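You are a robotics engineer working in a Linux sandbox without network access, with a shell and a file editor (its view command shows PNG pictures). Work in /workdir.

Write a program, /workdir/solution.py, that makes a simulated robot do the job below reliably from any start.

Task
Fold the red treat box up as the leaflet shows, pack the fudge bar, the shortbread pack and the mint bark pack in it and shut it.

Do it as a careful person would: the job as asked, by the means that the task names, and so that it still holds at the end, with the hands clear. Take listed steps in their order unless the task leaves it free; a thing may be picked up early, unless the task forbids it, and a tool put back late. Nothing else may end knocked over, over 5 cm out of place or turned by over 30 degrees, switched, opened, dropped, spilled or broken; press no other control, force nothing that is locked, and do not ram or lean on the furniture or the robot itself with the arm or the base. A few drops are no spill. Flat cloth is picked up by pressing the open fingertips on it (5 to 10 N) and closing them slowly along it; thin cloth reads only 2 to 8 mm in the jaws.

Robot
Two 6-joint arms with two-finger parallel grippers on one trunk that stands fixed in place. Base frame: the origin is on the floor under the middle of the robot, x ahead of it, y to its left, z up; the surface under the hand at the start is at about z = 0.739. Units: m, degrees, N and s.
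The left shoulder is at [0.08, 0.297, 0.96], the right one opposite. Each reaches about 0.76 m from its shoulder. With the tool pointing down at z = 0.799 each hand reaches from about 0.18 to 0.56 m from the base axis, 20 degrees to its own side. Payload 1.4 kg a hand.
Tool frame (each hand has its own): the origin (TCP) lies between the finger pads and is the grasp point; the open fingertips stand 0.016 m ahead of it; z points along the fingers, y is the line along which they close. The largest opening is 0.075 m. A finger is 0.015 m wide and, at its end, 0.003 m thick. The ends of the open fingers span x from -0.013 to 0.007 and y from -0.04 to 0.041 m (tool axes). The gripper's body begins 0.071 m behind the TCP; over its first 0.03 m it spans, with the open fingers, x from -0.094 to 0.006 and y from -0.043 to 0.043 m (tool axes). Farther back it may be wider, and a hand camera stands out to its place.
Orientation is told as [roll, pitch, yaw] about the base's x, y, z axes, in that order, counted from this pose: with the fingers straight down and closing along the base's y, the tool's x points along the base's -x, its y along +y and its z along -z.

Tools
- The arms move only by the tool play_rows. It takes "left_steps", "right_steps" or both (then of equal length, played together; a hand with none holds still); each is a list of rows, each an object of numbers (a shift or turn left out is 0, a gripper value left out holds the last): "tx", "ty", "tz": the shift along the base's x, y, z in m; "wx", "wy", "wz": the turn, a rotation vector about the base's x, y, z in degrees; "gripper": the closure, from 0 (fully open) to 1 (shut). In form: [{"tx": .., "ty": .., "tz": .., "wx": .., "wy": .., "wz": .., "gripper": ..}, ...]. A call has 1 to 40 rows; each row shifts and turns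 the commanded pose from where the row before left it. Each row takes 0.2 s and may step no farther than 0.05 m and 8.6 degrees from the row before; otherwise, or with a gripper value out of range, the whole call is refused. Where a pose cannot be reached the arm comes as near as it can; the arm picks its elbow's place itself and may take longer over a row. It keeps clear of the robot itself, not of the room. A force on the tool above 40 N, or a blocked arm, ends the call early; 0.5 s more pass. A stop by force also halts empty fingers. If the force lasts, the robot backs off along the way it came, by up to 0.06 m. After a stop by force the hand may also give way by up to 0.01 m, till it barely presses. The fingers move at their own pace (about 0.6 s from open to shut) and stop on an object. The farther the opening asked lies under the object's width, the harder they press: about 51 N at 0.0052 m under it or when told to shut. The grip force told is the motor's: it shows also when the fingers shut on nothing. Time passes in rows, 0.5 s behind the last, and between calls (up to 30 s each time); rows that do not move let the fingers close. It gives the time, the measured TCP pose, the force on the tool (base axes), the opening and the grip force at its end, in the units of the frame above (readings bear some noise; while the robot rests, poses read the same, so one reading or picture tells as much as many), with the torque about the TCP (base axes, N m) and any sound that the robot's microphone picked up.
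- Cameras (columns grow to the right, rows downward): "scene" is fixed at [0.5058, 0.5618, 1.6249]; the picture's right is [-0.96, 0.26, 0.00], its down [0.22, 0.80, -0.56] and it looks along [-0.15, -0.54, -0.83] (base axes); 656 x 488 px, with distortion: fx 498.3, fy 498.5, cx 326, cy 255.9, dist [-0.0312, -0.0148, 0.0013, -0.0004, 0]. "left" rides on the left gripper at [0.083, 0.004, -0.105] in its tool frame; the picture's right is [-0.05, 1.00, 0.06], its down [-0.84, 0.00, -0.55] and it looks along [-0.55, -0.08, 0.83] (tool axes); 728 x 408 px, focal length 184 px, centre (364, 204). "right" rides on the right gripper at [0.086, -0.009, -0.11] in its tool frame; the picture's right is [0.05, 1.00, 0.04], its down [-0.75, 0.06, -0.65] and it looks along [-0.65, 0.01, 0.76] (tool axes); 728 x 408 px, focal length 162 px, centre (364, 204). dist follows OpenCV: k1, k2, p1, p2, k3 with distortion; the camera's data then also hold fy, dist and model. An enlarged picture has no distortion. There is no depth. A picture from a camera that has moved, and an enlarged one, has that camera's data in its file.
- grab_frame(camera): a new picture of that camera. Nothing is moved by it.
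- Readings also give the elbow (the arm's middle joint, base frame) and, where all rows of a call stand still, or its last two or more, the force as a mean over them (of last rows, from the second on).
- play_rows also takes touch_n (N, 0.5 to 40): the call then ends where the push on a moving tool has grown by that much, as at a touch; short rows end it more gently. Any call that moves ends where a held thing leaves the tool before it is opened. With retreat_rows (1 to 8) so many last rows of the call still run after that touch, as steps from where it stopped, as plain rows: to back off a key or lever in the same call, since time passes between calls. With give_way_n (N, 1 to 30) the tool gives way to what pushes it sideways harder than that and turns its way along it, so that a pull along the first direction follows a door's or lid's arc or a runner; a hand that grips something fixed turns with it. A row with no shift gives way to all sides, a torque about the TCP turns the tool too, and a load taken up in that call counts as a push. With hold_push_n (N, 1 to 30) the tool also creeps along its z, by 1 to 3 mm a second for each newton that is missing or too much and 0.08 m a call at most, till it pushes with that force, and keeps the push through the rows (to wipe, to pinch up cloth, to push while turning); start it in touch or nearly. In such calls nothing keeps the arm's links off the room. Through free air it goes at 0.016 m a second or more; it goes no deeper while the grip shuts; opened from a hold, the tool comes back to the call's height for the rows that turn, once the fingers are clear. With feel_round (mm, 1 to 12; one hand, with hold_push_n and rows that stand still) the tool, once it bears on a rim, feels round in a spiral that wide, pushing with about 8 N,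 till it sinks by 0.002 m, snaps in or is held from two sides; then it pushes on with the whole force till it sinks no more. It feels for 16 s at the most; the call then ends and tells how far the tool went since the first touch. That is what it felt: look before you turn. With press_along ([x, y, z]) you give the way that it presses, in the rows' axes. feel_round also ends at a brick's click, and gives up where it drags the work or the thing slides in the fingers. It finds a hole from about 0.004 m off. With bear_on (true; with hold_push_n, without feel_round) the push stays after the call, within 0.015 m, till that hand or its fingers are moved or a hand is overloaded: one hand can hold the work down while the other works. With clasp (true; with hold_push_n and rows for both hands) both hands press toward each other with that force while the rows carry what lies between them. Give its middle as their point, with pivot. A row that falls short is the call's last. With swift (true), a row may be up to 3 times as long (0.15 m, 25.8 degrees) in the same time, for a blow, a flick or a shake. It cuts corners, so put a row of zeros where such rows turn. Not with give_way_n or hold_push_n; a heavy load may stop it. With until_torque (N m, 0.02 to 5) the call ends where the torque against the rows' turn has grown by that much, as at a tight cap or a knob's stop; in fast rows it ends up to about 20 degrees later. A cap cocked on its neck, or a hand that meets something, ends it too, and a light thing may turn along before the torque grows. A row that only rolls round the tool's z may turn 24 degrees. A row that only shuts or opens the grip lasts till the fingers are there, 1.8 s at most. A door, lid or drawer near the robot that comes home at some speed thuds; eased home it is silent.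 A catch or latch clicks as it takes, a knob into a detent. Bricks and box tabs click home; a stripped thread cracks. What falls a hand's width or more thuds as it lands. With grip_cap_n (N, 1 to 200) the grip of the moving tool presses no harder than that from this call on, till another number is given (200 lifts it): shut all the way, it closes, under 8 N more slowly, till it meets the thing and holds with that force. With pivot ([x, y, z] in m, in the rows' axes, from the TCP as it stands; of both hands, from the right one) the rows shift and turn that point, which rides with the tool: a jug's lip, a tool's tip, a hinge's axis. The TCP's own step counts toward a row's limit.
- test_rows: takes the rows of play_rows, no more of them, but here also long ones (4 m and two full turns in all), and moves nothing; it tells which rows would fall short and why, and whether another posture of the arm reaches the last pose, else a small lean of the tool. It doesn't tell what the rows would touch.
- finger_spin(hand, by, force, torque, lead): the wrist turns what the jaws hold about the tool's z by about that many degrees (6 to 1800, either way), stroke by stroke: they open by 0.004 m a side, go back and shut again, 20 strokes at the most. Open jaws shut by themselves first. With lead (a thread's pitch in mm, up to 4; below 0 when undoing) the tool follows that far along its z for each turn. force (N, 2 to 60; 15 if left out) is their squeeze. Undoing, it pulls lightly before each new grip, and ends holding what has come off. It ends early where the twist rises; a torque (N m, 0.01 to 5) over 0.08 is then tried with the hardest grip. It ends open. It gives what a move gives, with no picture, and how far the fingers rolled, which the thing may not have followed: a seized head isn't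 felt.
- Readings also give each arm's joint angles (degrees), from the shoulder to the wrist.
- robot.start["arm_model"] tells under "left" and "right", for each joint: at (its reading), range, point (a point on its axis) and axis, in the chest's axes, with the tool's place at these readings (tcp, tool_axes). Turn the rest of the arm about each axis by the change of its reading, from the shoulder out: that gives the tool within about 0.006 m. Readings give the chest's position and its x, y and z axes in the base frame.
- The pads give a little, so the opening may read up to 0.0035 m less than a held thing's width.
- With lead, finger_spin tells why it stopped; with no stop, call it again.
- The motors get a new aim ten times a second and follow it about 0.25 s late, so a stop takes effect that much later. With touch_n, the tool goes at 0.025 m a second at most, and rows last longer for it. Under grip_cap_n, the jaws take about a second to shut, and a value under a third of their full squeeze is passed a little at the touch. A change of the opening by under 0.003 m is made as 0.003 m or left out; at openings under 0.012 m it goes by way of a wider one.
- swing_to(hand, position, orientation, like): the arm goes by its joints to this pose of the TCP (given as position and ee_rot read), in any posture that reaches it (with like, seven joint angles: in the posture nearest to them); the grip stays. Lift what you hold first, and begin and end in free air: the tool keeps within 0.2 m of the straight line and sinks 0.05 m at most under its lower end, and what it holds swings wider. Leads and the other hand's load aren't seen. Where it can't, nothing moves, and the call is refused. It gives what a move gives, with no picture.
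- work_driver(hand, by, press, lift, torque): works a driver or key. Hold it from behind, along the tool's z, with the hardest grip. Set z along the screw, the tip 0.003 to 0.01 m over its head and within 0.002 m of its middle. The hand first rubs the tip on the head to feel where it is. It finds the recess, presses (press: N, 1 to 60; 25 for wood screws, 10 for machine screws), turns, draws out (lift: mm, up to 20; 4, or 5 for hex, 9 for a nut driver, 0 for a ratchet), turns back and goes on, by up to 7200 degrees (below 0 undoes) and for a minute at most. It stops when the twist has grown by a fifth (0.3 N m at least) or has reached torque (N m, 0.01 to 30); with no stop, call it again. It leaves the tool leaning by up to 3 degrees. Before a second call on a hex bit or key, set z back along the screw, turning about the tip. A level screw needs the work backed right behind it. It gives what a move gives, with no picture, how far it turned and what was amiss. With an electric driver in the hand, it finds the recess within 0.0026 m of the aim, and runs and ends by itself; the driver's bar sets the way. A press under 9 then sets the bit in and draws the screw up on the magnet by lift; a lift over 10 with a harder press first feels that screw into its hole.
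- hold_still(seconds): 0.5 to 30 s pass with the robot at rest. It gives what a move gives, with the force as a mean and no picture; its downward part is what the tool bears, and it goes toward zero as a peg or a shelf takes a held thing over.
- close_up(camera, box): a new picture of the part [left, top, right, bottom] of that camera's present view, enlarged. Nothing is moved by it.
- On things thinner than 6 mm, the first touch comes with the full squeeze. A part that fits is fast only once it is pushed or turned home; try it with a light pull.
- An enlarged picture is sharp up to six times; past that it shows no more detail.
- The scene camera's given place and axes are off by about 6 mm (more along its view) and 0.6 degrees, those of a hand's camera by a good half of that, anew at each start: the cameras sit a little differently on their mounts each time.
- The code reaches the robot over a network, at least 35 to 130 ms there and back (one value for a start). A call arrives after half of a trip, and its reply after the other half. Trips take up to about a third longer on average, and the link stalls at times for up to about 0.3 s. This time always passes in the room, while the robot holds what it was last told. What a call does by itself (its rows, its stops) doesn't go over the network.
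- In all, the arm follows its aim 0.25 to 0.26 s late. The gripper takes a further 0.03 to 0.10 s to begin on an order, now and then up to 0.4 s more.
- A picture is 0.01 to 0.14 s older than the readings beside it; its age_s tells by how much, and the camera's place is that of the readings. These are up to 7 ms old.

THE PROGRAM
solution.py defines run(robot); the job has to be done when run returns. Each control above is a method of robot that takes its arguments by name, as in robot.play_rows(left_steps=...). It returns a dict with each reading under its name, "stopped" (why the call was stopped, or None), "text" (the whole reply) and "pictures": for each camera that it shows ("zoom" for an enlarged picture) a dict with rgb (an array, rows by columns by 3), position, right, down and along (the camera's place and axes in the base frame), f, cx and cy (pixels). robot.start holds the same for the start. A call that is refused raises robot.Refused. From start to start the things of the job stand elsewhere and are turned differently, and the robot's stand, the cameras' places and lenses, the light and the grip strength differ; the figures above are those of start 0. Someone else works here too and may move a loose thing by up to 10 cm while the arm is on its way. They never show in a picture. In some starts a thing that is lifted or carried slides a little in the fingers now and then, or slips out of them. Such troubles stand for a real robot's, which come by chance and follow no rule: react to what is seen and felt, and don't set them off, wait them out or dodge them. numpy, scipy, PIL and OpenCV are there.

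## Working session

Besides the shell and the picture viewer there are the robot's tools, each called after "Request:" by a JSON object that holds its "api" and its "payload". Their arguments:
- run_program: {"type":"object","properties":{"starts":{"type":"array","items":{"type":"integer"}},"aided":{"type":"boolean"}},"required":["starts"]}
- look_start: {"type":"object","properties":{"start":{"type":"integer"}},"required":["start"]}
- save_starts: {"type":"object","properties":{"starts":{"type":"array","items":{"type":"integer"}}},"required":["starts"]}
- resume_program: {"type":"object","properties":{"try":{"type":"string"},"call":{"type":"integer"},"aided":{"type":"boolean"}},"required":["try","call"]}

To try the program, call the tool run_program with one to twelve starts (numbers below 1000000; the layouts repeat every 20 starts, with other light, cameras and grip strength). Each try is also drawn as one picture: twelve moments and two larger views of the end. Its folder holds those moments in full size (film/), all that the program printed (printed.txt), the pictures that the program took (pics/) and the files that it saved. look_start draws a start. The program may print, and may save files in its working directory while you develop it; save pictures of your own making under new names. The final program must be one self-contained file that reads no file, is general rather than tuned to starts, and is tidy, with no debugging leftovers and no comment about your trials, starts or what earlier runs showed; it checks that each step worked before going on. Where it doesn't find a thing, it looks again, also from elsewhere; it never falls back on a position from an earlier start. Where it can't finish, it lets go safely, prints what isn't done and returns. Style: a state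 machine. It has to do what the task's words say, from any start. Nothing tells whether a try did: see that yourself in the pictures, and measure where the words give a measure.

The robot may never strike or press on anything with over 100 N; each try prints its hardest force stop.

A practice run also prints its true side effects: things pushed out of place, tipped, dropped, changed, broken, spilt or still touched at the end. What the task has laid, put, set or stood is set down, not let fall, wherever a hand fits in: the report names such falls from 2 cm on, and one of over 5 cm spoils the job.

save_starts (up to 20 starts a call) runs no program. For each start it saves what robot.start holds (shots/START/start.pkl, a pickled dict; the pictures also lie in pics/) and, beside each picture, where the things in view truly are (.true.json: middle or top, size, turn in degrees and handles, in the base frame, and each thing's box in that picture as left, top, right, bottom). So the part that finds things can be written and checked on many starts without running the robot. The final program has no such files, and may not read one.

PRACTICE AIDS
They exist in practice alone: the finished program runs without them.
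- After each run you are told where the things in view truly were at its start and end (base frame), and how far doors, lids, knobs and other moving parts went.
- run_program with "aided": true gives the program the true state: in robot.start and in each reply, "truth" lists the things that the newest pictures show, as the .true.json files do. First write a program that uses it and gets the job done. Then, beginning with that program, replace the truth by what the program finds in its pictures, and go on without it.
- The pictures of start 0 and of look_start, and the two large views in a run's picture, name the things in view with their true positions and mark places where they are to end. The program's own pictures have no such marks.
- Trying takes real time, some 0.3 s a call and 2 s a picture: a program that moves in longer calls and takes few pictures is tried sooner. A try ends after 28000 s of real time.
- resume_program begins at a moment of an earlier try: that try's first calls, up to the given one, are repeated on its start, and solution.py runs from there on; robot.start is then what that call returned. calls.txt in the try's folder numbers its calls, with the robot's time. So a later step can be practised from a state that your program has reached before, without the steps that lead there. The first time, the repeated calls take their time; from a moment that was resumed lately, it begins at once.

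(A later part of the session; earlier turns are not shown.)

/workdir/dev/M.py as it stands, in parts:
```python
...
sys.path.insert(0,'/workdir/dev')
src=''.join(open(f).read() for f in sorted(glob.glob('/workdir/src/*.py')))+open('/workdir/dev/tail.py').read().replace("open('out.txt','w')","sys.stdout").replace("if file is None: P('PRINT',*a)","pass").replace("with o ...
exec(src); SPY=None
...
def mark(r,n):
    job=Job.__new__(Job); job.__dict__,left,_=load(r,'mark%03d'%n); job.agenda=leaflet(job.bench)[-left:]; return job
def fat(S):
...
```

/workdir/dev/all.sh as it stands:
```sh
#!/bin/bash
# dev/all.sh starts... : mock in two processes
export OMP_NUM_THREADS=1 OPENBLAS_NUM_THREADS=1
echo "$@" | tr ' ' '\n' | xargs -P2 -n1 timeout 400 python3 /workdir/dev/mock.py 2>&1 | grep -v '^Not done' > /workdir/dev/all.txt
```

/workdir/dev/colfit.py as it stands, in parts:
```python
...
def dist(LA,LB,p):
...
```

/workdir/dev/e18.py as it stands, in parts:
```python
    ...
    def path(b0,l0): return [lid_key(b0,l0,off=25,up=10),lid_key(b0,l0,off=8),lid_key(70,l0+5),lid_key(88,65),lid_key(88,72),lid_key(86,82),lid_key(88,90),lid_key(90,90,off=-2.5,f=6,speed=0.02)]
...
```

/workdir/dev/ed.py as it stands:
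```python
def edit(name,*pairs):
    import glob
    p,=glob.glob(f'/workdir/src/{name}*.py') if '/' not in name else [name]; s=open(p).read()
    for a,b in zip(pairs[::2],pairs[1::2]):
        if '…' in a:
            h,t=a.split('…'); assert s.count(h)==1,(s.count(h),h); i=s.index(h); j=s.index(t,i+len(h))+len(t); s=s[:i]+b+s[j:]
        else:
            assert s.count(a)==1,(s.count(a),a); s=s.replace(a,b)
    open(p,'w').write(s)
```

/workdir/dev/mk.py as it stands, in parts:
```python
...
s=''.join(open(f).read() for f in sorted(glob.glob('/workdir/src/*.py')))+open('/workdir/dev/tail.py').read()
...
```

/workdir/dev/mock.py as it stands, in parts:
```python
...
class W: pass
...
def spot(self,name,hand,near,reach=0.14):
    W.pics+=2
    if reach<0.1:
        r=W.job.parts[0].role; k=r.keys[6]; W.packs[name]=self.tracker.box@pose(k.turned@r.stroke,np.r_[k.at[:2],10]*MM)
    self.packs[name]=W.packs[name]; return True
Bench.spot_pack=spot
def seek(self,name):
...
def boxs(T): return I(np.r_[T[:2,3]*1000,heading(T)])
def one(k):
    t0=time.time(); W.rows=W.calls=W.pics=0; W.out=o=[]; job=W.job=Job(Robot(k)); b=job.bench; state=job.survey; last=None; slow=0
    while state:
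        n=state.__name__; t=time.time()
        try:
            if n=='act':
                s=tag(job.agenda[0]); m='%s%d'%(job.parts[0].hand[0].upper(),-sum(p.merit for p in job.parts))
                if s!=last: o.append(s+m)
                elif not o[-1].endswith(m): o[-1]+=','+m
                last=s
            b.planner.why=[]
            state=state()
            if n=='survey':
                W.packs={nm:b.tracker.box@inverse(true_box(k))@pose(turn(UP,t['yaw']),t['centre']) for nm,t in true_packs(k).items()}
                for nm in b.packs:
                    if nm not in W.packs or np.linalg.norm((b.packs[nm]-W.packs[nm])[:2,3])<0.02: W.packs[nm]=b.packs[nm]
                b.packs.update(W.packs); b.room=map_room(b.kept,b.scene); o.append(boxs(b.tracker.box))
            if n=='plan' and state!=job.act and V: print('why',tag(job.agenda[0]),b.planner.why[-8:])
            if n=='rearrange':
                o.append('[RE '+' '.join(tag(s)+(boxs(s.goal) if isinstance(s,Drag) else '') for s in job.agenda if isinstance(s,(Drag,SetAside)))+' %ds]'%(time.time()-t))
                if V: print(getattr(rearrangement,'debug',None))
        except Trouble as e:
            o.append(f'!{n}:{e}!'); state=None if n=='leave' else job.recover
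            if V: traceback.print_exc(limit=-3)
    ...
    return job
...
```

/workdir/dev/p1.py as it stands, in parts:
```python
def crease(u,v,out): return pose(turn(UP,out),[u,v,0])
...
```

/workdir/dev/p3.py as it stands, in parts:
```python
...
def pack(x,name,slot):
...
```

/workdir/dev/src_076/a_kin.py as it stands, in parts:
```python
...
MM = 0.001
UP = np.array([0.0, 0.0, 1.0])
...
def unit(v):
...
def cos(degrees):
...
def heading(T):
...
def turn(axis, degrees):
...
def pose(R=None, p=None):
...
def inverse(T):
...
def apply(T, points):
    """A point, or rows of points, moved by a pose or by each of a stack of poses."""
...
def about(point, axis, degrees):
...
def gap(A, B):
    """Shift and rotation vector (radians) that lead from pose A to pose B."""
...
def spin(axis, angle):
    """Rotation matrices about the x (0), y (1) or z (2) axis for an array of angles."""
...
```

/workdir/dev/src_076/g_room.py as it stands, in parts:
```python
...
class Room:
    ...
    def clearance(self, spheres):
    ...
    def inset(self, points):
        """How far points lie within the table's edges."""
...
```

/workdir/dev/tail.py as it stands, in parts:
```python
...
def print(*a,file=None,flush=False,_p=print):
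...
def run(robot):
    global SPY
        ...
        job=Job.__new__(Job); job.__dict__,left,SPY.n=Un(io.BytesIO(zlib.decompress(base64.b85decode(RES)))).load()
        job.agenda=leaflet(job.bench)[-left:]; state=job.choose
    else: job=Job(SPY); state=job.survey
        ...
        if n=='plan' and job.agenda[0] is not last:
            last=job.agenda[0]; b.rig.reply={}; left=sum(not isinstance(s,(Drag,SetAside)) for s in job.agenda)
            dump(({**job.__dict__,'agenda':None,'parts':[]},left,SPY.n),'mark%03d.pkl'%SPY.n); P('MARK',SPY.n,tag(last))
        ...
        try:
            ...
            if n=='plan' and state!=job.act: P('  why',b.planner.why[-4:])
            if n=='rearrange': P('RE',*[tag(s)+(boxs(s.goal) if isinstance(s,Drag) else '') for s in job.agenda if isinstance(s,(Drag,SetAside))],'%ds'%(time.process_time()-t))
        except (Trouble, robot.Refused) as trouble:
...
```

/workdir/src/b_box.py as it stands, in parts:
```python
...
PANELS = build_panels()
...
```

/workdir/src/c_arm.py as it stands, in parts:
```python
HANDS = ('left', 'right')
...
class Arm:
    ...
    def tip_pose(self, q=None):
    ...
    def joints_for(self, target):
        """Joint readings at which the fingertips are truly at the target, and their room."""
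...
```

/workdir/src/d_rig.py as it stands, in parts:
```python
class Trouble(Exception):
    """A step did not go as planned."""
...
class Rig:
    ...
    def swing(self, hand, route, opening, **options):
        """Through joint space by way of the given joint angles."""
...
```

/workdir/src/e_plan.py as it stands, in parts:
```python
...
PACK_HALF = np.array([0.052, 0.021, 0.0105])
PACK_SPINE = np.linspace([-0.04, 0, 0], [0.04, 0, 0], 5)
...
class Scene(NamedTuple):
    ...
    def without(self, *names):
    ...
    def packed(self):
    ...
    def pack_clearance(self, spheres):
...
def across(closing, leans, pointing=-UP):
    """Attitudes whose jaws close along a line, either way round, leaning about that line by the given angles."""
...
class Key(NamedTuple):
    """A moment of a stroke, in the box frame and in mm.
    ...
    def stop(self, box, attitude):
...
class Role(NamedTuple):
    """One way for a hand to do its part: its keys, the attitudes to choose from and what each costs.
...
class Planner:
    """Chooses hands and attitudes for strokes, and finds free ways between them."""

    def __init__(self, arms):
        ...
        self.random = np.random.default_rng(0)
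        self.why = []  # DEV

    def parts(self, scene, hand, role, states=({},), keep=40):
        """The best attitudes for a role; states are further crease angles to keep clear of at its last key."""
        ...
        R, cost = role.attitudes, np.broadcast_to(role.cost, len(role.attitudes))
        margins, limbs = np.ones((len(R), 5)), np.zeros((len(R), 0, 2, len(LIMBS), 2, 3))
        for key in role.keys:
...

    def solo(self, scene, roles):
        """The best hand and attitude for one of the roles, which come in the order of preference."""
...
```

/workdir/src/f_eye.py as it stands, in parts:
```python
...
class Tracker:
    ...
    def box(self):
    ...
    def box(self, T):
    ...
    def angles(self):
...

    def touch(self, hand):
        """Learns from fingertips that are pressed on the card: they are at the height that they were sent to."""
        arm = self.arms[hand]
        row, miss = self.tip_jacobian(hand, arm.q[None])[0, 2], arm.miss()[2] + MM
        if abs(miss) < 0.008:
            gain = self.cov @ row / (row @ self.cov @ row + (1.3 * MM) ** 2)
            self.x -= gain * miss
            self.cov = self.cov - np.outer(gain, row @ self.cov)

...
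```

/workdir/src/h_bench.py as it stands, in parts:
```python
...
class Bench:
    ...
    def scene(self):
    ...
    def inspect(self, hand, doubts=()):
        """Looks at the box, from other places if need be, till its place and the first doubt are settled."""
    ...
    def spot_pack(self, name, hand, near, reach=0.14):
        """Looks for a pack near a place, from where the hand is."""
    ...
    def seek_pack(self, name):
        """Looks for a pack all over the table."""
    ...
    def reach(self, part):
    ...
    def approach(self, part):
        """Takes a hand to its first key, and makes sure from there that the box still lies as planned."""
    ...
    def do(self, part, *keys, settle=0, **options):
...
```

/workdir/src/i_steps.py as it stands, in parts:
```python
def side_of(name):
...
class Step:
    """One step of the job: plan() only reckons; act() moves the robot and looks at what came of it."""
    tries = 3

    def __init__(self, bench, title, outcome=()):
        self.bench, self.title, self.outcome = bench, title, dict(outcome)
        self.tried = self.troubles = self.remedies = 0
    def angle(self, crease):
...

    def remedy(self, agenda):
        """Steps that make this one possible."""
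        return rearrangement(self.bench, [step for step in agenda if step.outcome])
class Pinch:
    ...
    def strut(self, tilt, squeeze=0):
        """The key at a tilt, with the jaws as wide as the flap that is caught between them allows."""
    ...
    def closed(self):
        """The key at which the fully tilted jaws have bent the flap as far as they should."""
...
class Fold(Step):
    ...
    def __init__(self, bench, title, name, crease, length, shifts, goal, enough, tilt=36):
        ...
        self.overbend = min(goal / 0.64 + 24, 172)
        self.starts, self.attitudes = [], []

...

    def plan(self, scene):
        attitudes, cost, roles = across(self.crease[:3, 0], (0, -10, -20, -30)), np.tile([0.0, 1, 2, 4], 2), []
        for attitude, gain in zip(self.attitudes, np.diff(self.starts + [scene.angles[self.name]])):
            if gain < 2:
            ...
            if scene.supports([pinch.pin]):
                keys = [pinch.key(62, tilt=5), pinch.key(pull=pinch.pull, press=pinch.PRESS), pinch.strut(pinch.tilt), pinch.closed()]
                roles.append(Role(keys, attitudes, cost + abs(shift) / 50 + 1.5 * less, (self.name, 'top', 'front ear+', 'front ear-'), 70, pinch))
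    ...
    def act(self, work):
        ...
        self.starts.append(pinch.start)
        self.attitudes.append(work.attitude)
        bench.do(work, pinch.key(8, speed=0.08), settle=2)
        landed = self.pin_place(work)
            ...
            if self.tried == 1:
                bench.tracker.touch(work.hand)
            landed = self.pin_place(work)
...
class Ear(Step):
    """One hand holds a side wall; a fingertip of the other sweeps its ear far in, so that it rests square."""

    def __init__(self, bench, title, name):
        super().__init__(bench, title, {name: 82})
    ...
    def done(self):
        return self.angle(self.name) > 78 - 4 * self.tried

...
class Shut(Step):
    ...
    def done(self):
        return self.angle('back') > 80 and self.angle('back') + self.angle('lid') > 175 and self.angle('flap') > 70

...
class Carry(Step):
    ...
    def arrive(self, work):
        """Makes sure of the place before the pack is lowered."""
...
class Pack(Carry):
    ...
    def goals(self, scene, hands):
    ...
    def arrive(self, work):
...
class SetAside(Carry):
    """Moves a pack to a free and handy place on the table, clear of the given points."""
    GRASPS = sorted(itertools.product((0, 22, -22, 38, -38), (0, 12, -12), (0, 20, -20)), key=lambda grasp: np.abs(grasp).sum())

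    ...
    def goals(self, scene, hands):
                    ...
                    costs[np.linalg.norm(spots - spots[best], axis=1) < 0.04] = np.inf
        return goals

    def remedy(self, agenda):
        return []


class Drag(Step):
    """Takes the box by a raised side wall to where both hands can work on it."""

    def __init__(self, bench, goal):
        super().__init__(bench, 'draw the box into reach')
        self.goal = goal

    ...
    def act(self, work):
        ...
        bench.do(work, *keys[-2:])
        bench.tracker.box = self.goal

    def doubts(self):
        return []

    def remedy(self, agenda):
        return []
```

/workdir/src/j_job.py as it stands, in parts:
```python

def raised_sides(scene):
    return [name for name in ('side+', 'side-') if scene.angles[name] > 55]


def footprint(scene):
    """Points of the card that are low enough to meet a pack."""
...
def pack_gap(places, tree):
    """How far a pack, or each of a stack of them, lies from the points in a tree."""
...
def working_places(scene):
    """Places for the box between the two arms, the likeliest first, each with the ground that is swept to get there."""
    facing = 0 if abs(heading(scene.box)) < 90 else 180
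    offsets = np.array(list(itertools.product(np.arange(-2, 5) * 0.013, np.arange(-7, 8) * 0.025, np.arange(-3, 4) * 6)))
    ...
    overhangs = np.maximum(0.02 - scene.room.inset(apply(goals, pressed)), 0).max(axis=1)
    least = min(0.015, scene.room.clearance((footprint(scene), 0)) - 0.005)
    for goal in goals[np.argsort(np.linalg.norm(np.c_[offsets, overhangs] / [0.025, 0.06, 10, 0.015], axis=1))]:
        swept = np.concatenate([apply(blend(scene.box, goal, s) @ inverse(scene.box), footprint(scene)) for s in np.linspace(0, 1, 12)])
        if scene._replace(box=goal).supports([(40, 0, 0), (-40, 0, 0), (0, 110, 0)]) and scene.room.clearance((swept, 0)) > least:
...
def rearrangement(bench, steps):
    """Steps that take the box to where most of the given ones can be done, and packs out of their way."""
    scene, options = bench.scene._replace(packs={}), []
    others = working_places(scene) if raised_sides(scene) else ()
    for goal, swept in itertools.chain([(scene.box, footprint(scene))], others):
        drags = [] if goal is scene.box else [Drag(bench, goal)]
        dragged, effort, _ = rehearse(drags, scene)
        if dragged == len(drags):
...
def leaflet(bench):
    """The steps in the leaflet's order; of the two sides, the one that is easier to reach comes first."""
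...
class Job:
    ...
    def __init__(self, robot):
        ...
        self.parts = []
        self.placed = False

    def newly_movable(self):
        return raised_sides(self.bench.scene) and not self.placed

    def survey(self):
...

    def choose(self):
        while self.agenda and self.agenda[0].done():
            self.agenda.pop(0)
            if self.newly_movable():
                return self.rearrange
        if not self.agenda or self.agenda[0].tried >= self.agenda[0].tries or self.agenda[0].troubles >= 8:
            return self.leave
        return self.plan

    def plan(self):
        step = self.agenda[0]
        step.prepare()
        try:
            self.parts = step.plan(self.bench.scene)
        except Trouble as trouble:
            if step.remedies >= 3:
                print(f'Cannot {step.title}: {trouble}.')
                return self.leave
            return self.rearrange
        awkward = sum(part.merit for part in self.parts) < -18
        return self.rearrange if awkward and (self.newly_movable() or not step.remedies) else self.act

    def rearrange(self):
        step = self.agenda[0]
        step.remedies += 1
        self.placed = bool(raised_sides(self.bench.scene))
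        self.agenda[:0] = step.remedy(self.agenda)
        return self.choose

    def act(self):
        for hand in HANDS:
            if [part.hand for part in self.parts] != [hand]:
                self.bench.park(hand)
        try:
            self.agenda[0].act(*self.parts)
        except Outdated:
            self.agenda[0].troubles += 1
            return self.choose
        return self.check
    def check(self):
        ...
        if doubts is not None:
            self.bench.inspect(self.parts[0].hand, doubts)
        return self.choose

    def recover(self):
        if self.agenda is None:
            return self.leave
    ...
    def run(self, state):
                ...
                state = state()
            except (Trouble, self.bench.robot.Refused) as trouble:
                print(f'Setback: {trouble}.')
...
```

```bash
cd /workdir && cp -r src dev/src_083 && cat > /tmp/e.py <<'EOF'
from ed import edit
edit('e',
"        self.why = []  # DEV\n","        self.shunned = []\n        self.why = []  # DEV\n",
'"""Chooses hands and attitudes for strokes, and finds free ways between them."""',
'"""Chooses hands and attitudes for strokes, shunning those that have just failed, and finds free ways."""',
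"        margins, limbs = np.ones((len(R), 5))",
"""        cost = cost + sum(0.5 + 2 * np.isclose(R, part.attitude).all(axis=(1, 2)) for part in self.shunned if part.hand == hand)
        margins, limbs = np.ones((len(R), 5))""")
edit('f',"""        if abs(miss) < 0.008:
            gain = self.cov @ row / (row @ self.cov @ row + (1.3 * MM) ** 2)
""","""        if abs(miss) < most:
            gain = self.cov @ row / (row @ self.cov @ row + (1.3 * MM) ** 2)
""",
'''    def touch(self, hand):
        """Learns from fingertips that are pressed on the card: they are at the height that they were sent to."""''',
'''    def touch(self, hand, most):
        """Learns from fingertips that are pressed on the table: they are at the height that they were sent to."""''')
edit('i',
"""    tries = 3

    def __init__(self, bench, title, outcome=()):""","""    tries = 3
    optional = False

    def __init__(self, bench, title, outcome=()):""",
'''    def remedy(self, agenda):
        """Steps that make this one possible."""''','''    def advanced(self):
        return self.done()

    def remedy(self, agenda):
        """Steps that make this one possible."""''',
"self.starts, self.attitudes = [], []","self.starts = []",
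"""    def plan(self, scene):
        attitudes, cost, roles = across(self.crease…axis=(1, 2))
""","""    def advanced(self):
        return self.angle(self.name) > 2 + sum(self.starts[-1:])

    def plan(self, scene):
        attitudes, cost, roles = across(self.crease[:3, 0], (0, -10, -20, -30)), np.tile([0.0, 1, 2, 4], 2), []
""",
"keys = [pinch.key(62, tilt=5), pinch.key(pull=pinch.pull, press=pinch.PRESS), pinch.strut(pinch.tilt), pinch.closed()]",
"""keys = [pinch.key(62, tilt=5), pinch.key(press=pinch.PRESS), pinch.key(pull=pinch.pull, press=pinch.PRESS),
                        pinch.strut(pinch.tilt), pinch.closed()]""",
"        self.attitudes.append(work.attitude)\n","",
"bench.tracker.touch(work.hand)","bench.tracker.touch(work.hand, 0.008)",
'''rests square."""
''','''rests square."""
    tries = 5
''',
"> 78 - 4 * self.tried","> 78 - 4 * min(self.tried, 3)",
"self.angle('flap') > 70","self.angle('flap') > 45",
'''class Carry(Step):…    def check_grip''','''class PackStep(Step):
    """A step that moves a pack."""

    def __init__(self, bench, title, name):
        super().__init__(bench, title)
        self.name = name

    def prepare(self):
        if self.name not in self.bench.packs:
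            self.bench.seek_pack(self.name)

    def sight(self, work):
        """Takes the hand over the pack and looks: its shift (box frame, mm) and turn from where it was thought to be."""
        bench = self.bench
        bench.reach(work)
        planned = bench.packs.pop(self.name)
        if not bench.spot_pack(self.name, work.hand, planned[:3, 3]):
            raise Trouble(f'the {self.name} is not where it was')
        shift = (bench.packs[self.name] - planned)[:3, 3] @ bench.tracker.box[:3, :3] * [1, 1, 0] / MM
        twist = (heading(bench.packs[self.name]) - heading(planned) + 90) % 180 - 90
        if np.linalg.norm(shift) > 12 or abs(twist) > 5:
            raise Outdated
        self.tried += 1
        del bench.packs[self.name]
        return shift, twist

    def doubts(self):
        return None


class Turn(PackStep):
    """Far out, the jaws only fit round a pack that points at the arm: a fingertip steers its near end round."""
    optional = True

    def __init__(self, bench, name):
        super().__init__(bench, f'turn the {name}', name)

    def done(self):
        return self.tried > 0

    def plan(self, scene):
        T, leans, roles = inverse(scene.box) @ scene.packs[self.name], np.array([0, -15, -25, -35, -40, -45]), []
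        root = min((apply(inverse(scene.box), arm.chain.root) - T[:3, 3] for arm in self.bench.arms.values()), key=np.linalg.norm)
        for end in (T, T @ pose(turn(UP, 180))):
            skew = math.degrees(math.atan2(root @ end[:3, 1], root @ end[:3, 0]))
            if not 12 < abs(skew) < 110:
                continue
            whole = np.clip(skew, -50, 50)
            stations = [end @ about([-0.02, -0.038 * np.sign(skew), 0], UP, angle) for angle in np.linspace(0, whole, 5)]

            def key(station, off, height, push=0.0, press=0, speed=0.05):
                at = apply(station, [PACK_HALF[0] + off * MM, 0, 0]) / MM
                return Key((*at[:2], height), force=-push * station[:3, 0] - press * UP, speed=speed, contact=(4, 0, 0))
            keys = [key(end, 20, 75), key(end, 20, 8), key(end, 20, 0, press=3), key(end, 20, 7),
                    *(key(station, 1, 7, 0.6, speed=0.03) for station in stations), key(stations[-1], 15, 7), key(stations[-1], 20, 75)]
            spine = apply(scene.box @ stations[-1], PACK_SPINE), PACK_HALF[1]
            space = min(scene.room.clearance(spine), scene.room.inset(spine[0]).min(), scene.without(self.name).pack_clearance(spine), 0.02)
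            roles.append(Role(keys, np.concatenate([across(turn(UP, 90 + yaw) @ root * [1, 1, 0], leans) for yaw in (0, 12, -12)]),
                              np.tile(-leans / 20, 6) + np.repeat([0, 1, 1], 12) + abs(skew) / 10 - 200 * (space - 0.02)))
        return self.bench.planner.solo(scene.without(self.name), sorted(roles, key=lambda role: role.cost.min()))

    def act(self, work):
        bench, (shift, _) = self.bench, self.sight(work)
        keys = [key._replace(at=key.at + shift) for key in work.role.keys]
        bench.do(work, keys[1], settle=1)
        bench.do(work, keys[2], rest=2)
        bench.tracker.touch(work.hand, 0.015)
        bench.do(work, keys[3], settle=3)
        bench.do(work, *keys[4:-2], settle=2)
        bench.do(work, *keys[-2:])
        bench.spot_pack(self.name, work.hand, bench.arms[work.hand].tip_pose()[:3, 3])

    def remedy(self, agenda):
        return []


class Carry(PackStep):
    """Takes a pack across its width, gently, and sets it down at one of the places that goals() offers."""
    tries = 6
    WIDTH = 41
    GRASPS = (0, 0),

    def key(self, at, height, opening=WIDTH, turned=np.eye(3), speed=0.06):
        return Key((*at[:2], height), opening, turned=turned, speed=speed, squeeze=opening * (opening == self.WIDTH), contact=(0, 0, -7))

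    def plan(self, scene):
        T, rest = inverse(scene.box) @ scene.packs[self.name], scene.without(self.name, *scene.packed())
        leans, roles = np.array([0, 10, -10, 20, -20, 30, -30, -40, -44, -48]), []
        for skew, shift in self.GRASPS:
            at, held = T[:3, 3] / MM + shift * T[:3, 0], T[:3, :3] @ turn(UP, skew)
            pick = Role([self.key(at, 75, 72), self.key(at, 10, 72 if skew else 64), self.key(at, 10), self.key(at, 85)],
                        across(held[:, 1], leans), np.tile(np.abs(leans) / 20, 2) + abs(skew) / 10 + (shift / 14) ** 2)
            hands = [hand for hand in HANDS if self.bench.planner.parts(rest, hand, pick)]
            for goal, cost in self.goals(scene, hands) if hands and len(roles) < 100 else ():
                for half_turn in (0, 180):
                    turned = goal[:3, :3] @ turn(UP, half_turn) @ held.T
                    to = goal[:3, 3] / MM + shift * turned @ T[:3, 0]
                    put = [self.key(to, height, opening, turned, speed) for height, opening, speed in (
                        (85, self.WIDTH, 0.06), (23, self.WIDTH, 0.06), (10 + to[2], self.WIDTH, 0.02), (10 + to[2], 47, 0.02), (92, 47, 0.06))]
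                    roles.append(Role(pick.keys + put, pick.attitudes, pick.cost + cost, ('back ear+', 'back ear-'), 60, held))
        return self.bench.planner.solo(rest, sorted(roles, key=lambda role: role.cost.min()))

    def act(self, work):
        bench, arm, (shift, twist) = self.bench, self.bench.arms[work.hand], self.sight(work)
        keys = [key._replace(at=key.at + shift, turned=turn(UP, twist)) for key in work.role.keys[:4]] + work.role.keys[4:]
        bench.do(work, keys[1], settle=2)
        bench.do(work, keys[2], grip_cap_n=5, rest=8)
        self.check_grip(arm)
        bench.carried[work.hand] = keys[2].stop(bench.tracker.box, work.attitude).pose
        bench.do(work, keys[3], carrying=True, rest=1)
        self.check_grip(arm)
        corners = np.array(list(itertools.product((-0.042, 0, 0.042), (-0.01, 0.01), [0]))) @ work.role.stroke.T @ work.attitude
        above = arm.joints_for(keys[4].stop(bench.tracker.box, work.attitude).pose)[0]
        route = bench.planner.route(bench.scene, work.hand, above, arm.opening, corners - [0, 0, 0.007])
        bench.rig.swing(work.hand, route, 0.0, carrying=True)
        self.arrive(work)
        self.check_grip(arm)
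        bench.do(work, keys[4], keys[5], settle=2, carrying=True)
        bench.do(work, keys[6], rest=1)
        del bench.carried[work.hand]
        arm.jaws = arm.opening + 0.007
        bench.do(work, keys[7]._replace(opening=arm.jaws / MM), grip_cap_n=200, rest=2)
        bench.do(work, keys[8]._replace(opening=arm.jaws / MM))
        bench.spot_pack(self.name, work.hand, arm.tip_pose()[:3, 3], 0.08)

    def check_grip''',
"    GRASPS = sorted(itertools.product((0, 22, -22, 38, -38), (0, 12, -12), (0, 20, -20)), key=lambda grasp: np.abs(grasp).sum())",
"    optional = True\n    GRASPS = sorted(itertools.product((0, 10, -10, 20, -20), (0, 18, -18, 30, -30)), key=lambda grasp: np.abs(grasp).sum())",
"""        return goals

    def remedy(self, agenda):
        return []
""","""        return goals

    def remedy(self, agenda):
        return [Turn(self.bench, self.name)]
""",
'''can work on it."""

    def __init__(self, bench, goal):
        super().__init__(bench, 'draw the box into reach')''','''can work on it."""
    optional = True

    def __init__(self, bench, goal):
        super().__init__(bench, 'move the box into reach')''',
"""        bench.tracker.box = self.goal

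    def doubts(self):
        return []

    def remedy(self, agenda):
        return []
""","""        bench.tracker.box = self.goal

    def doubts(self):
        return []

    def remedy(self, agenda):
        return []


class Shove(Drag):
    \"\"\"Pushes the blank along with both fingertips on the slope of a side wall that has only begun to rise.\"\"\"

    def done(self):
        return self.tried > 1 or np.linalg.norm(gap(self.bench.tracker.box, self.goal)[:2]) < 0.035

    def plan(self, scene):
        way = (inverse(scene.box) @ self.goal)[0, 3] / MM
        sign = np.sign(way)
        foot, force = sign * 88, np.array([2.5 * sign, 0, -3])
        keys = [Key((foot, 70, 70), 75), Key((foot, 70, 9), 75), Key((foot, 70, 3), 75, force * UP),
                Key((foot + 10 * sign, 70, 3), 75, force, speed=0.02), Key((foot + way, 70, 3), 75, force, speed=0.04),
                Key((foot + way, 70, 3), 75), Key((foot + way, 70, 70), 75)]
        return self.bench.planner.solo(scene, [Role(keys, across([0, 1, 0], (0, 15, -15)), np.tile([0, 1, 1], 2), tuple(PANELS))])

    def act(self, work):
        bench, keys = self.bench, work.role.keys
        bench.approach(work)
        self.tried += 1
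        bench.do(work, keys[1], settle=2)
        bench.do(work, *keys[2:5])
        bench.do(work, *keys[5:])
        bench.tracker.box = self.goal

    def doubts(self):
        return [{name: (0, 60)} for name in raised_sides(self.bench.scene, 10)]
""")
edit('j',
"""def raised_sides(scene):
    return [name for name in ('side+', 'side-') if scene.angles[name] > 55]
""","""def raised_sides(scene, angle=55):
    return [name for name in ('side+', 'side-') if scene.angles[name] > angle]


def mover(scene):
    \"\"\"The kind of step by which the box can be moved, if any.\"\"\"
    return Drag if raised_sides(scene) else Shove if raised_sides(scene, 15) else None
""",
'''    """Places for the box between the two arms, the likeliest first, each with the ground that is swept to get there."""
''','''    """Places that the box might be moved to, the likeliest first."""
    if mover(scene) is not Drag:
        return [scene.box @ pose(None, [side_of(name) * way, 0, 0]) for name in raised_sides(scene, 15) for way in (0.09, 0.06)]
''',
"""    least = min(0.015, scene.room.clearance((footprint(scene), 0)) - 0.005)
    for goal in goals[np.argsort(np.linalg.norm(np.c_[offsets, overhangs] / [0.025, 0.06, 10, 0.015], axis=1))]:
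""",'''    return goals[np.argsort(np.linalg.norm(np.c_[offsets, overhangs] / [0.025, 0.06, 10, 0.015], axis=1))]


def open_places(scene):
    """The working places to which the way is free, each with the ground that is swept to get there."""
    least = min(0.015, scene.room.clearance((footprint(scene), 0)) - 0.005)
    for goal in working_places(scene):
''',
"""    others = working_places(scene) if raised_sides(scene) else ()
    for goal, swept in itertools.chain([(scene.box, footprint(scene))], others):
        drags = [] if goal is scene.box else [Drag(bench, goal)]
""","""    for goal, swept in itertools.chain([(scene.box, footprint(scene))], open_places(scene)):
        drags = [] if goal is scene.box else [mover(scene)(bench, goal)]
""",
"""        self.placed = False

    def newly_movable(self):
        return raised_sides(self.bench.scene) and not self.placed
""","""        self.weighed = {None}

    def newly_movable(self):
        return mover(self.bench.scene) not in self.weighed
""",
"""    def choose(self):…    def act(self):
""","""    def choose(self):
        if not self.agenda:
            return self.leave
        step = self.agenda[0]
        if step.done():
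            return self.advance
        return self.give_up if step.tried >= step.tries or step.troubles >= 8 else self.plan

    def advance(self):
        self.agenda.pop(0)
        self.bench.planner.shunned, self.parts = [], []
        return self.rearrange if self.agenda and self.newly_movable() else self.choose

    def give_up(self):
        return self.advance if self.agenda[0].optional else self.leave

    def plan(self):
        step = self.agenda[0]
        step.prepare()
        try:
            self.parts = step.plan(self.bench.scene)
        except Trouble as trouble:
            if step.remedies >= 3:
                print(f'Cannot {step.title}: {trouble}.')
                return self.give_up
            return self.rearrange
        awkward = sum(part.merit for part in self.parts) < -18
        return self.rearrange if awkward and (self.newly_movable() or not step.remedies) else self.act

    def rearrange(self):
        step = self.agenda[0]
        step.remedies += 1
        self.weighed.add(mover(self.bench.scene))
        self.agenda[:0] = step.remedy(self.agenda)
        return self.choose

    def act(self):
""",
"""            self.bench.inspect(self.parts[0].hand, doubts)
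        return self.choose
""","""            self.bench.inspect(self.parts[0].hand, doubts)
        if not self.agenda[0].advanced():
            self.bench.planner.shunned += self.parts
        return self.choose
""",
"except (Trouble, self.bench.robot.Refused) as trouble:","except Exception as trouble:")
edit('/workdir/dev/tail.py',"left=sum(not isinstance(s,(Drag,SetAside)) for s in job.agenda)","left=sum(not s.optional for s in job.agenda)",
"for s in job.agenda if isinstance(s,(Drag,SetAside))]","for s in job.agenda if s.optional]",
"job.agenda=leaflet(job.bench)[-left:]; state=job.choose","job.bench.planner.shunned=[]; job.__dict__.setdefault('weighed',{None,Drag} if job.__dict__.get('placed') else {None}); job.agenda=leaflet(job.bench)[-left:]; state=job.choose")
edit('/workdir/dev/M.py',"job.agenda=leaflet","job.bench.planner.shunned=[]; job.__dict__.setdefault('weighed',{None,Drag} if job.__dict__.get('placed') else {None}); job.agenda=leaflet")
edit('/workdir/dev/mock.py',"for s in job.agenda if isinstance(s,(Drag,SetAside)))","for s in job.agenda if s.optional)",
"""    self.packs[name]=W.packs[name]; return True
""","""    st=W.job.agenda[0]
    if isinstance(st,Turn) and st.tried:
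        k=W.job.parts[0].role.keys[-3]; x=-unit(k.force); W.packs[name]=self.tracker.box@pose(np.c_[x,np.cross(UP,x),UP],np.r_[k.at[:2],10]*MM-x*0.053)
    self.packs[name]=W.packs[name]; return True
""")
EOF
PYTHONPATH=dev python3 /tmp/e.py && python3 dev/mk.py && time dev/all.sh 2 4 7 9 10 11 13 14 && cat dev/all.txt
```

```text
129069
2 OK 28s r3232 c321 p168 (366 206 174) Fold:s-L0,L1 [RE SetAs:mbp Drag:(395 60 180) 13s] SetAs:mbpR0 Drag:L0 Fold:s+L1,L2 Ear:fe+L1 Ear:fe-L1 Fold:iL1 Front:L2 Ear:be+R2 Ear:be-R2 Fold:w+R0 Fold:w-R0 Fold:fR0 Lift:R0 Stand:R7 Pack:mbpR0 Pack:spL0 Pack:fbL7 Shut:R1
4 OK 34s r3352 c328 p170 (261 228 -176) [RE  0s] Fold:s-L26 [RE Shove:(321 232 -176) 1s] Shove:L0 Fold:s-L0,L6 [RE SetAs:fb Drag:(395 10 180) 13s] SetAs:fbR3 Drag:L1 Fold:s+R1,L1,L2 Ear:fe+L0 Ear:fe-L1 Fold:iL1 Front:L1 Ear:be+R2 Ear:be-R1 Fold:w+R0 Fold:w-R0 Fold:fR0 Lift:R0 Stand:R7 Pack:mbpL0 Pack:spL0 Pack:fbR7 Shut:R0
7 OK 37s r3401 c345 p178 (316 -109 -33) Fold:s+R0 [RE SetAs:fb Drag:(395 -10 0) 13s] SetAs:fbL1 Drag:R1 Fold:s-R2,R1,R2 Ear:fe+R1 Ear:fe-R0 Fold:iR1 Front:R0 Ear:be+L2 Ear:be-L2 Fold:w+L0 Fold:w-L0 Fold:fL0 Lift:L0 Stand:L7 [RE SetAs:mbp 0s] SetAs:mbpR1 Pack:mbpR0 [RE SetAs:sp 0s] [RE Turn:sp SetAs:sp 0s] Turn:spL11 SetAs:spL3 Pack:spL0 Pack:fbL7 Shut:L0
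9 OK 47s r3221 c328 p166 (433 167 -140) Fold:s+L0 [RE SetAs:mbp Drag:(421 10 -174) 31s] SetAs:mbpR2 Drag:L0 Fold:s-L2,L1 Ear:fe+L1 Ear:fe-L0 Fold:iL1 Front:L0 Ear:be+R1 Ear:be-R2 Fold:w+R3,R5,R6 Fold:w-R0 Fold:fR0 Lift:R0 Stand:R7 Pack:mbpR0 Pack:spL0 [RE SetAs:fb 0s] SetAs:fbL4 Pack:fbL6 Shut:R0
10 OK 34s r3443 c327 p168 (423 54 151) Fold:s+R1 [RE Drag:(382 35 180) 12s] Drag:L0 Fold:s-L1,L0 Ear:fe+L1 Ear:fe-L1 Fold:iL1 Front:L0 Ear:be+R1 Ear:be-R1 Fold:w+R1,R0 Fold:w-R0 Fold:fR0 Lift:R0 Stand:R7 [RE SetAs:mbp 0s] [RE Turn:mbp SetAs:mbp 0s] Turn:mbpL7 SetAs:mbpL10 Pack:mbpL0 Pack:spR0 Pack:fbL6 Shut:R0
11 OK 32s r3401 c330 p168 (316 21 -12) Fold:s+R0 [RE SetAs:mbp Drag:(395 -60 0) 14s] SetAs:mbpL0 Drag:L0 Fold:s-R1,R0,R1 Ear:fe+R1 Ear:fe-R1 Fold:iR1 Front:R1 Ear:be+L1 Ear:be-L1 Fold:w+L0 Fold:w-L0 Fold:fL0 Lift:L0 Stand:L7 Pack:mbpL0 Pack:spR8 [RE SetAs:fb 0s] SetAs:fbL7 Pack:fbL7 Shut:L1
14 OK 32s r3340 c329 p170 (465 127 122) Fold:s-L1,L0 [RE SetAs:mbp Drag:(395 60 180) 14s] SetAs:mbpR0 Drag:R0 Fold:s+L2,L0,L1 Ear:fe+L0 Ear:fe-L1 Fold:iL1 Front:L1 Ear:be+R1 Ear:be-R2 Fold:w+R0 Fold:w-R0 Fold:fR0 Lift:R0 Stand:R7 Pack:mbpR0 [RE SetAs:sp 0s] SetAs:spL4 Pack:spL0 Pack:fbL6 Shut:R0
Cannot pack the fudge bar: no hand can reach it.
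13 FAIL 95s r4198 c465 p228 (382 -120 -5) Fold:s+R0 [RE SetAs:fb 13s] SetAs:fbL1 Fold:s-R0 Ear:fe+R2 Ear:fe-R1 Fold:iR1 Front:R1 Ear:be+L2 Ear:be-L1 Fold:w+L0 Fold:w-L0,L1,L2 Fold:fL0 Lift:L0 Stand:L9 Pack:mbpR0 [RE SetAs:sp 0s] [RE Turn:sp SetAs:sp 0s] Turn:spL9 SetAs:spL14 Pack:spL3 [RE SetAs:fb 0s] SetAs:fbL0,L1,L2,L3,L4 [RE SetAs:fb 0s],L0,L1,L2,L3 [RE SetAs:fb 0s],L0,L1,L2,L3,L4
real	3m18.157s
user	5m41.959s
sys	0m1.296s
```

```bash
cd /workdir && cat > /tmp/t.py <<'EOF'
import sys; sys.path.insert(0,'/workdir/dev')
from mock import *
import mock
old=Pack.remedy
def rem(s,a):
    if s.name=='fudge bar':
        print(s.bench.planner.why[-12:]); 
        for n,T in s.bench.packs.items(): print(n,boxs(T),boxs(inverse(s.bench.tracker.box)@T))
        if s.remedies>1: raise SystemExit
    return old(s,a)
Pack.remedy=rem
one(13)
EOF
OMP_NUM_THREADS=1 python3 /tmp/t.py; python3 dev/brief.py 081 | cut -c1-900
```

```text
[]
fudge bar (530 300 0) (110 431 5)
mint bark pack (388 -62 175) (0 58 180)
shortbread pack (383 -112 175) (0 8 180)
[]
mint bark pack (388 -62 175) (0 58 180)
shortbread pack (383 -112 175) (0 8 180)
fudge bar (512 300 0) (92 430 5)
081_start0 |80 side+ 20 30 60 80 87 |146 ^mbp |164 ^fb |184 Drag |197 side- 17 11/17 31 62 84 88 |264 fe+ 85 |286 fe- 83 |309 inner 6 |323 Front clk clk |360 be+ 87 |383 be- 83 |406 wing+ 28 80 88 |446 wing- 16/23 34 82 91 |495 flap 28 56 |521 Lift |544 Stand |563 mbp |584 sp |607 fb |626 Shut flap~57/85?* flap~58/85* back~98/88 lid~82/95 flap~65/85 flap~72/85?* flap~70/85 flap~70/85* flap~70/85 be+~81/89* flap~57/85?* flap~56/85* back~96/88 lid~84/95 flap~60/85* be+~80/89* flap~60/85?* [Not done: shut the lid] END 820 t1418 lid=95 flap=85 

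081_start2 |81 side+ OOR OOR [act: a hand fell short of its path.] 0 OOR OOR [act: a hand fell short of its path.] 0 OOR OOR [act: a hand fell short of its path.] 0 OOR OOR [act: a hand fell short of its path.] 0 OOR OOR [act: a hand fell short of its path.] 0 OOR OOR [act: a hand fell short of its path.] 0 OOR OOR [act: a hand fell short of its path.] 0 OOR OOR [act: a hand fell short of its path.] [Not done: fold a side wall up; fold a side wall up; fold a front ear in; fold a fron] END 186 t227 wing+=0 lid=0 be+=0 back=-0 fe+=0 flap=0 top=0 front=0 wing-=0 inner=-0 side+=0 be-=0 side-=0 fe-=0 

081_start3 |80 side- 0 0 2 7 F40 13 19 29 37 72 84 |204 Drag |214 side+ 18 29 60 81 87 |279 fe+ 85 |301 fe- 86 |324 inner 5 10 |350 Front clk clk |387 be+ 88 |410 be- NOFIT NOFIT NOFIT 83 |441 wing+ 26 63 85 91 |494 wing- 7 26 79 93 |545 flap 24 24 56 |577 Lift |600 Stand |619 mbp |641 sp |661 ^fb |682 fb |703 Shut END 750 t1355 flap=85 lid=95 

081_start4 |80 side- 18/12 18 23 36/28 36/28 [Cannot fold a side wall up: no hand can reach it.] [Not done: fold a side wall up; fold a side wall up; fold a front ear in; fold a fron] END 145 t253 lid=-0 back=0 wing+=0 wing-=0 flap=0 be+=0 be-=0 side+=0 inner=-0 side-=28 top=-0 front=0 fe+=0 fe-=-0 

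081_start5 |80 side+ 18 28 59 79 85 |145 ^mbp |165 ^sp |182 Drag |193 side- 20 29 60 78 85 89 |277 fe+ -12 88 |300 fe- 85 |323 inner 6 8 |348 Front clk clk |386 be+ -0/-7 -0/-7 85 |409 be- 85 |432 wing+ 19 36 83 90 |483 wing- 27 59 90 93 |536 flap 27 56 |562 Lift |584 Stand |603 mbp |624 sp |645 fb |668 Shut END 716 t1227 lid=95 flap=85 

081_start7 |81 side+ 17 28 36 69 84 88 |159 ^fb |179 Drag |192 side- 21 31 42 63 80 86 |267 fe+ 87 |290 fe- 85 |312 inner 27/6 6 29/8 8 8 8 |354 Front clk clk |391 be+ 82 |414 be- 86 |437 wing+ 24 38 87 93 |484 wing- 28 63 88 93 |537 flap 18/28 28 28 54 |568 Lift |591 Stand |610 mbp |633 ^sp [act: the shortbread pack is not in the jaws.] [Cannot move the shortbread pack aside: no hand can reach it.] [Not done: move the shortbread pack aside; pack the shortbread pack; pack the fudge b] END 659 t1143 be-=86 back=33 be+=84 lid=7 flap=54 
```

```bash
cd /workdir && cat > /tmp/e.py <<'EOF'
from ed import edit
edit('e',"""    def without(self, *names):…    def card_clearance""","""    def without(self, pack):
        return self._replace(packs={name: T for name, T in self.packs.items() if name != pack})

    def card_clearance""")
edit('h',"        self.packs = {}\n","        self.packs = {}\n        self.stowed = []\n")
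edit('i',
'''    def advanced(self):
        return self.done()
''','''    def advanced(self):
        return self.done()

    def finish(self):
        """Notes what holds from now on."""
''',
"""        locked = self.angle('front') > 82…        return locked
""","""        return self.angle('front') > 82 and self.angle('top') + self.angle('inner') > 165

    def finish(self):
        self.bench.tracker.firm = self.outcome
""",
"T, rest = inverse(scene.box) @ scene.packs[self.name], scene.without(self.name, *scene.packed())",
"T, rest = inverse(scene.box) @ self.bench.packs[self.name], scene.without(self.name)",
"""    def done(self):
        return self.name in self.bench.scene.packed()…[40]))
""","""    def place(self):
        return (inverse(self.bench.tracker.box) @ self.bench.packs[self.name])[:2, 3] / MM

    def done(self):
        return self.name in self.bench.packs and np.abs(self.place()).max() < 75

    def finish(self):
        self.bench.stowed.append(self.place())
        del self.bench.packs[self.name]

    def goals(self, scene, hands):
        slot = max(self.SLOTS, key=lambda v: min([math.dist((0, v), other) for other in self.bench.stowed] + [40]))
""",
"""        return [SetAside(self.bench, self.name, footprint(self.bench.scene))]
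""","""        if self.remedies == 2:
            return rearrangement(self.bench, [self, agenda[-1]])
        return [SetAside(self.bench, self.name, footprint(self.bench.scene))]
""")
edit('j',
'''def working_places(scene):''','''def best_place(box):
    """Between the two arms, with the lid to the side that it is nearer to."""
    facing = 0 if abs(heading(box)) < 90 else 180
    return pose(turn(UP, facing), [0.395, -0.035 * cos(facing), box[2, 3]])


def working_places(scene):''',
"    facing = 0 if abs(heading(scene.box)) < 90 else 180\n","    best = best_place(scene.box)\n",
"pose(spin(2, np.radians(facing + offsets[:, 2])), offsets * [1, 1, 0] + [0.395, -0.035 * cos(facing), scene.box[2, 3]])",
"pose(spin(2, np.radians(heading(best) + offsets[:, 2])), offsets * [1, 1, 0] + best[:3, 3])",
"""bench.packs.items()
                      if pack_gap(T, KDTree(needed[:, :2])) < 0.015 and name not in bench.scene.packed()]
            options.append((count, merit + effort - 3 * len(drags) - 2 * len(asides), asides + drags))
""","""bench.packs.items() if pack_gap(T, KDTree(needed[:, :2])) < 0.015]
            lopsided = max(abs(goal[1, 3] - best_place(goal)[1, 3]) - 0.03, 0)
            options.append((count, merit + effort - 3 * len(drags) - 2 * len(asides) - 150 * lopsided, asides + drags))
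""")
EOF
PYTHONPATH=dev python3 /tmp/e.py && sed -i 's/job.bench.planner.shunned=\[\];/job.bench.planner.shunned=[]; old_mark(job.bench);/' dev/tail.py dev/M.py && cat >> dev/tail.py <<'EOF'
def old_mark(b):
    if 'stowed' not in b.__dict__:
        b.stowed=[]
        for n,T in list(b.packs.items()):
            p=(inverse(b.tracker.box)@T)[:2,3]/MM
            if abs(p).max()<75: b.stowed.append(p); del b.packs[n]
EOF
python3 dev/mk.py 081_start7:633 until=Pack:fb && (dev/all.sh 13 > /dev/null 2>&1 &)
```

```text
191462
```

Request:
{"api": "resume_program", "payload": {"try": "081_start7", "call": 633, "aided": true}}

```text
start 7: the program ran to its end; ended at 1272 s after 110 calls; force stops 0; side effects: none; picture: runs/084_start7/film.png
truly, at the start (base frame, m): red treat box middle [0.323, -0.112, 0.736], turned -33.0 degrees; fudge bar middle [0.367, 0.24, 0.745], turned -141.0 degrees; red treat box inside top [0.324, -0.11, 0.738], turned -33.0 degrees; shortbread pack middle [0.691, 0.205, 0.745], turned 79.0 degrees; mint bark pack middle [0.268, -0.46, 0.745], turned 151.0 degrees; red treat box left back ear middle [0.293, 0.046, 0.736], turned to 0.0 degrees (shut 90.0, open 0.0); red treat box right side middle [0.416, -0.172, 0.736], turned to 0.0 degrees (shut 90.0, open 0.0); red treat box right front ear middle [0.352, -0.271, 0.736], turned to -0.0 degrees (shut 90.0, open 0.0); red treat box front wall middle [0.26, -0.209, 0.736], turned to -0.0 degrees (shut 90.0, open 0.0); red treat box left side middle [0.23, -0.051, 0.736], turned to 0.0 degrees (shut 90.0, open 0.0); red treat box wall top middle [0.244, -0.232, 0.736], turned to -0.0 degrees (shut 90.0, open 0.0); red treat box back wall middle [0.387,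 -0.014, 0.736], turned to -0.0 degrees (shut 90.0, open 0.0); red treat box left lid wing middle [0.364, 0.137, 0.736], turned to 0.0 degrees (shut 90.0, open 0.0); red treat box inner wall middle [0.229, -0.255, 0.736], turned to 0.0 degrees (shut 90.0, open 0.0); red treat box right back ear middle [0.479, -0.075, 0.736], turned to 0.0 degrees (shut 90.0, open 0.0); red treat box lid middle [0.447, 0.079, 0.736], turned to 0.0 degrees (shut 90.0, open 0.0)
truly, at the end (base frame, m): red treat box middle [0.386, -0.04, 0.736], turned 0.0 degrees; fudge bar middle [0.38, 0.412, 0.745], turned -160.0 degrees; red treat box inside top [0.386, -0.038, 0.738], turned 0.0 degrees; shortbread pack middle [0.386, -0.032, 0.748], turned 180.0 degrees; mint bark pack middle [0.391, 0.018, 0.748], turned 178.0 degrees; red treat box wall top middle [0.386, -0.128, 0.785], turned to 87.0 degrees (shut 90.0, open 0.0); red treat box left side middle [0.299, -0.04, 0.761], turned to 89.0 degrees (shut 90.0, open 0.0); red treat box right side middle [0.473, -0.04, 0.761], turned to 89.1 degrees (shut 90.0, open 0.0); red treat box inner wall middle [0.386, -0.125, 0.761], turned to 92.2 degrees (shut 90.0, open 0.0); red treat box left back ear middle [0.327, 0.05, 0.761], turned to 86.1 degrees (shut 90.0, open 0.0); red treat box front wall middle [0.386, -0.132, 0.761], turned to 89.4 degrees (shut 90.0, open 0.0); red treat box right back ear middle [0.445, 0.051, 0.761], turned to 84.1 degrees (shut 90.0, open 0.0); red treat box left front ear middle [0.329, -0.128, 0.761], turned to 89.6 degrees (shut 90.0, open 0.0); red treat box back wall middle [0.386, 0.072, 0.75], turned to 33.8 degrees (shut 90.0, open 0.0); red treat box lid middle [0.386, 0.158, 0.82], turned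 to 7.4 degrees (shut 90.0, open 0.0); red treat box left lid wing middle [0.304, 0.147, 0.837], turned to 89.8 degrees (shut 90.0, open 0.0)
truly, parts that move: red treat box left back ear turns from 90 (shut) to 0 (open) degrees: 0 at the start, -34.5 to 166.8 on the way, 86.1 at the end; red treat box right side turns from 90 (shut) to 0 (open) degrees: 0 at the start, 0 to 151.1 on the way, 89.1 at the end; red treat box right front ear turns from 90 (shut) to 0 (open) degrees: -0 at the start, -36.6 to 168.4 on the way, 89.6 at the end; red treat box front wall turns from 90 (shut) to 0 (open) degrees: -0 at the start, -0.1 to 90.6 on the way, 89.4 at the end; red treat box left side turns from 90 (shut) to 0 (open) degrees: 0 at the start, 0 to 150.2 on the way, 89 at the end; red treat box wall top turns from 90 (shut) to 0 (open) degrees: -0 at the start, -0 to 88.1 on the way, 87 at the end; red treat box back wall turns from 90 (shut) to 0 (open) degrees: -0 at the start, -0.1 to 37 on the way, 33.8 at the end; red treat box left lid wing turns from 90 (shut) to 0 (open) degrees: 0 at the start, 0 to 165.2 on the way, 89.8 at the end
Cannot move the shortbread pack aside: no hand can reach it.
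```

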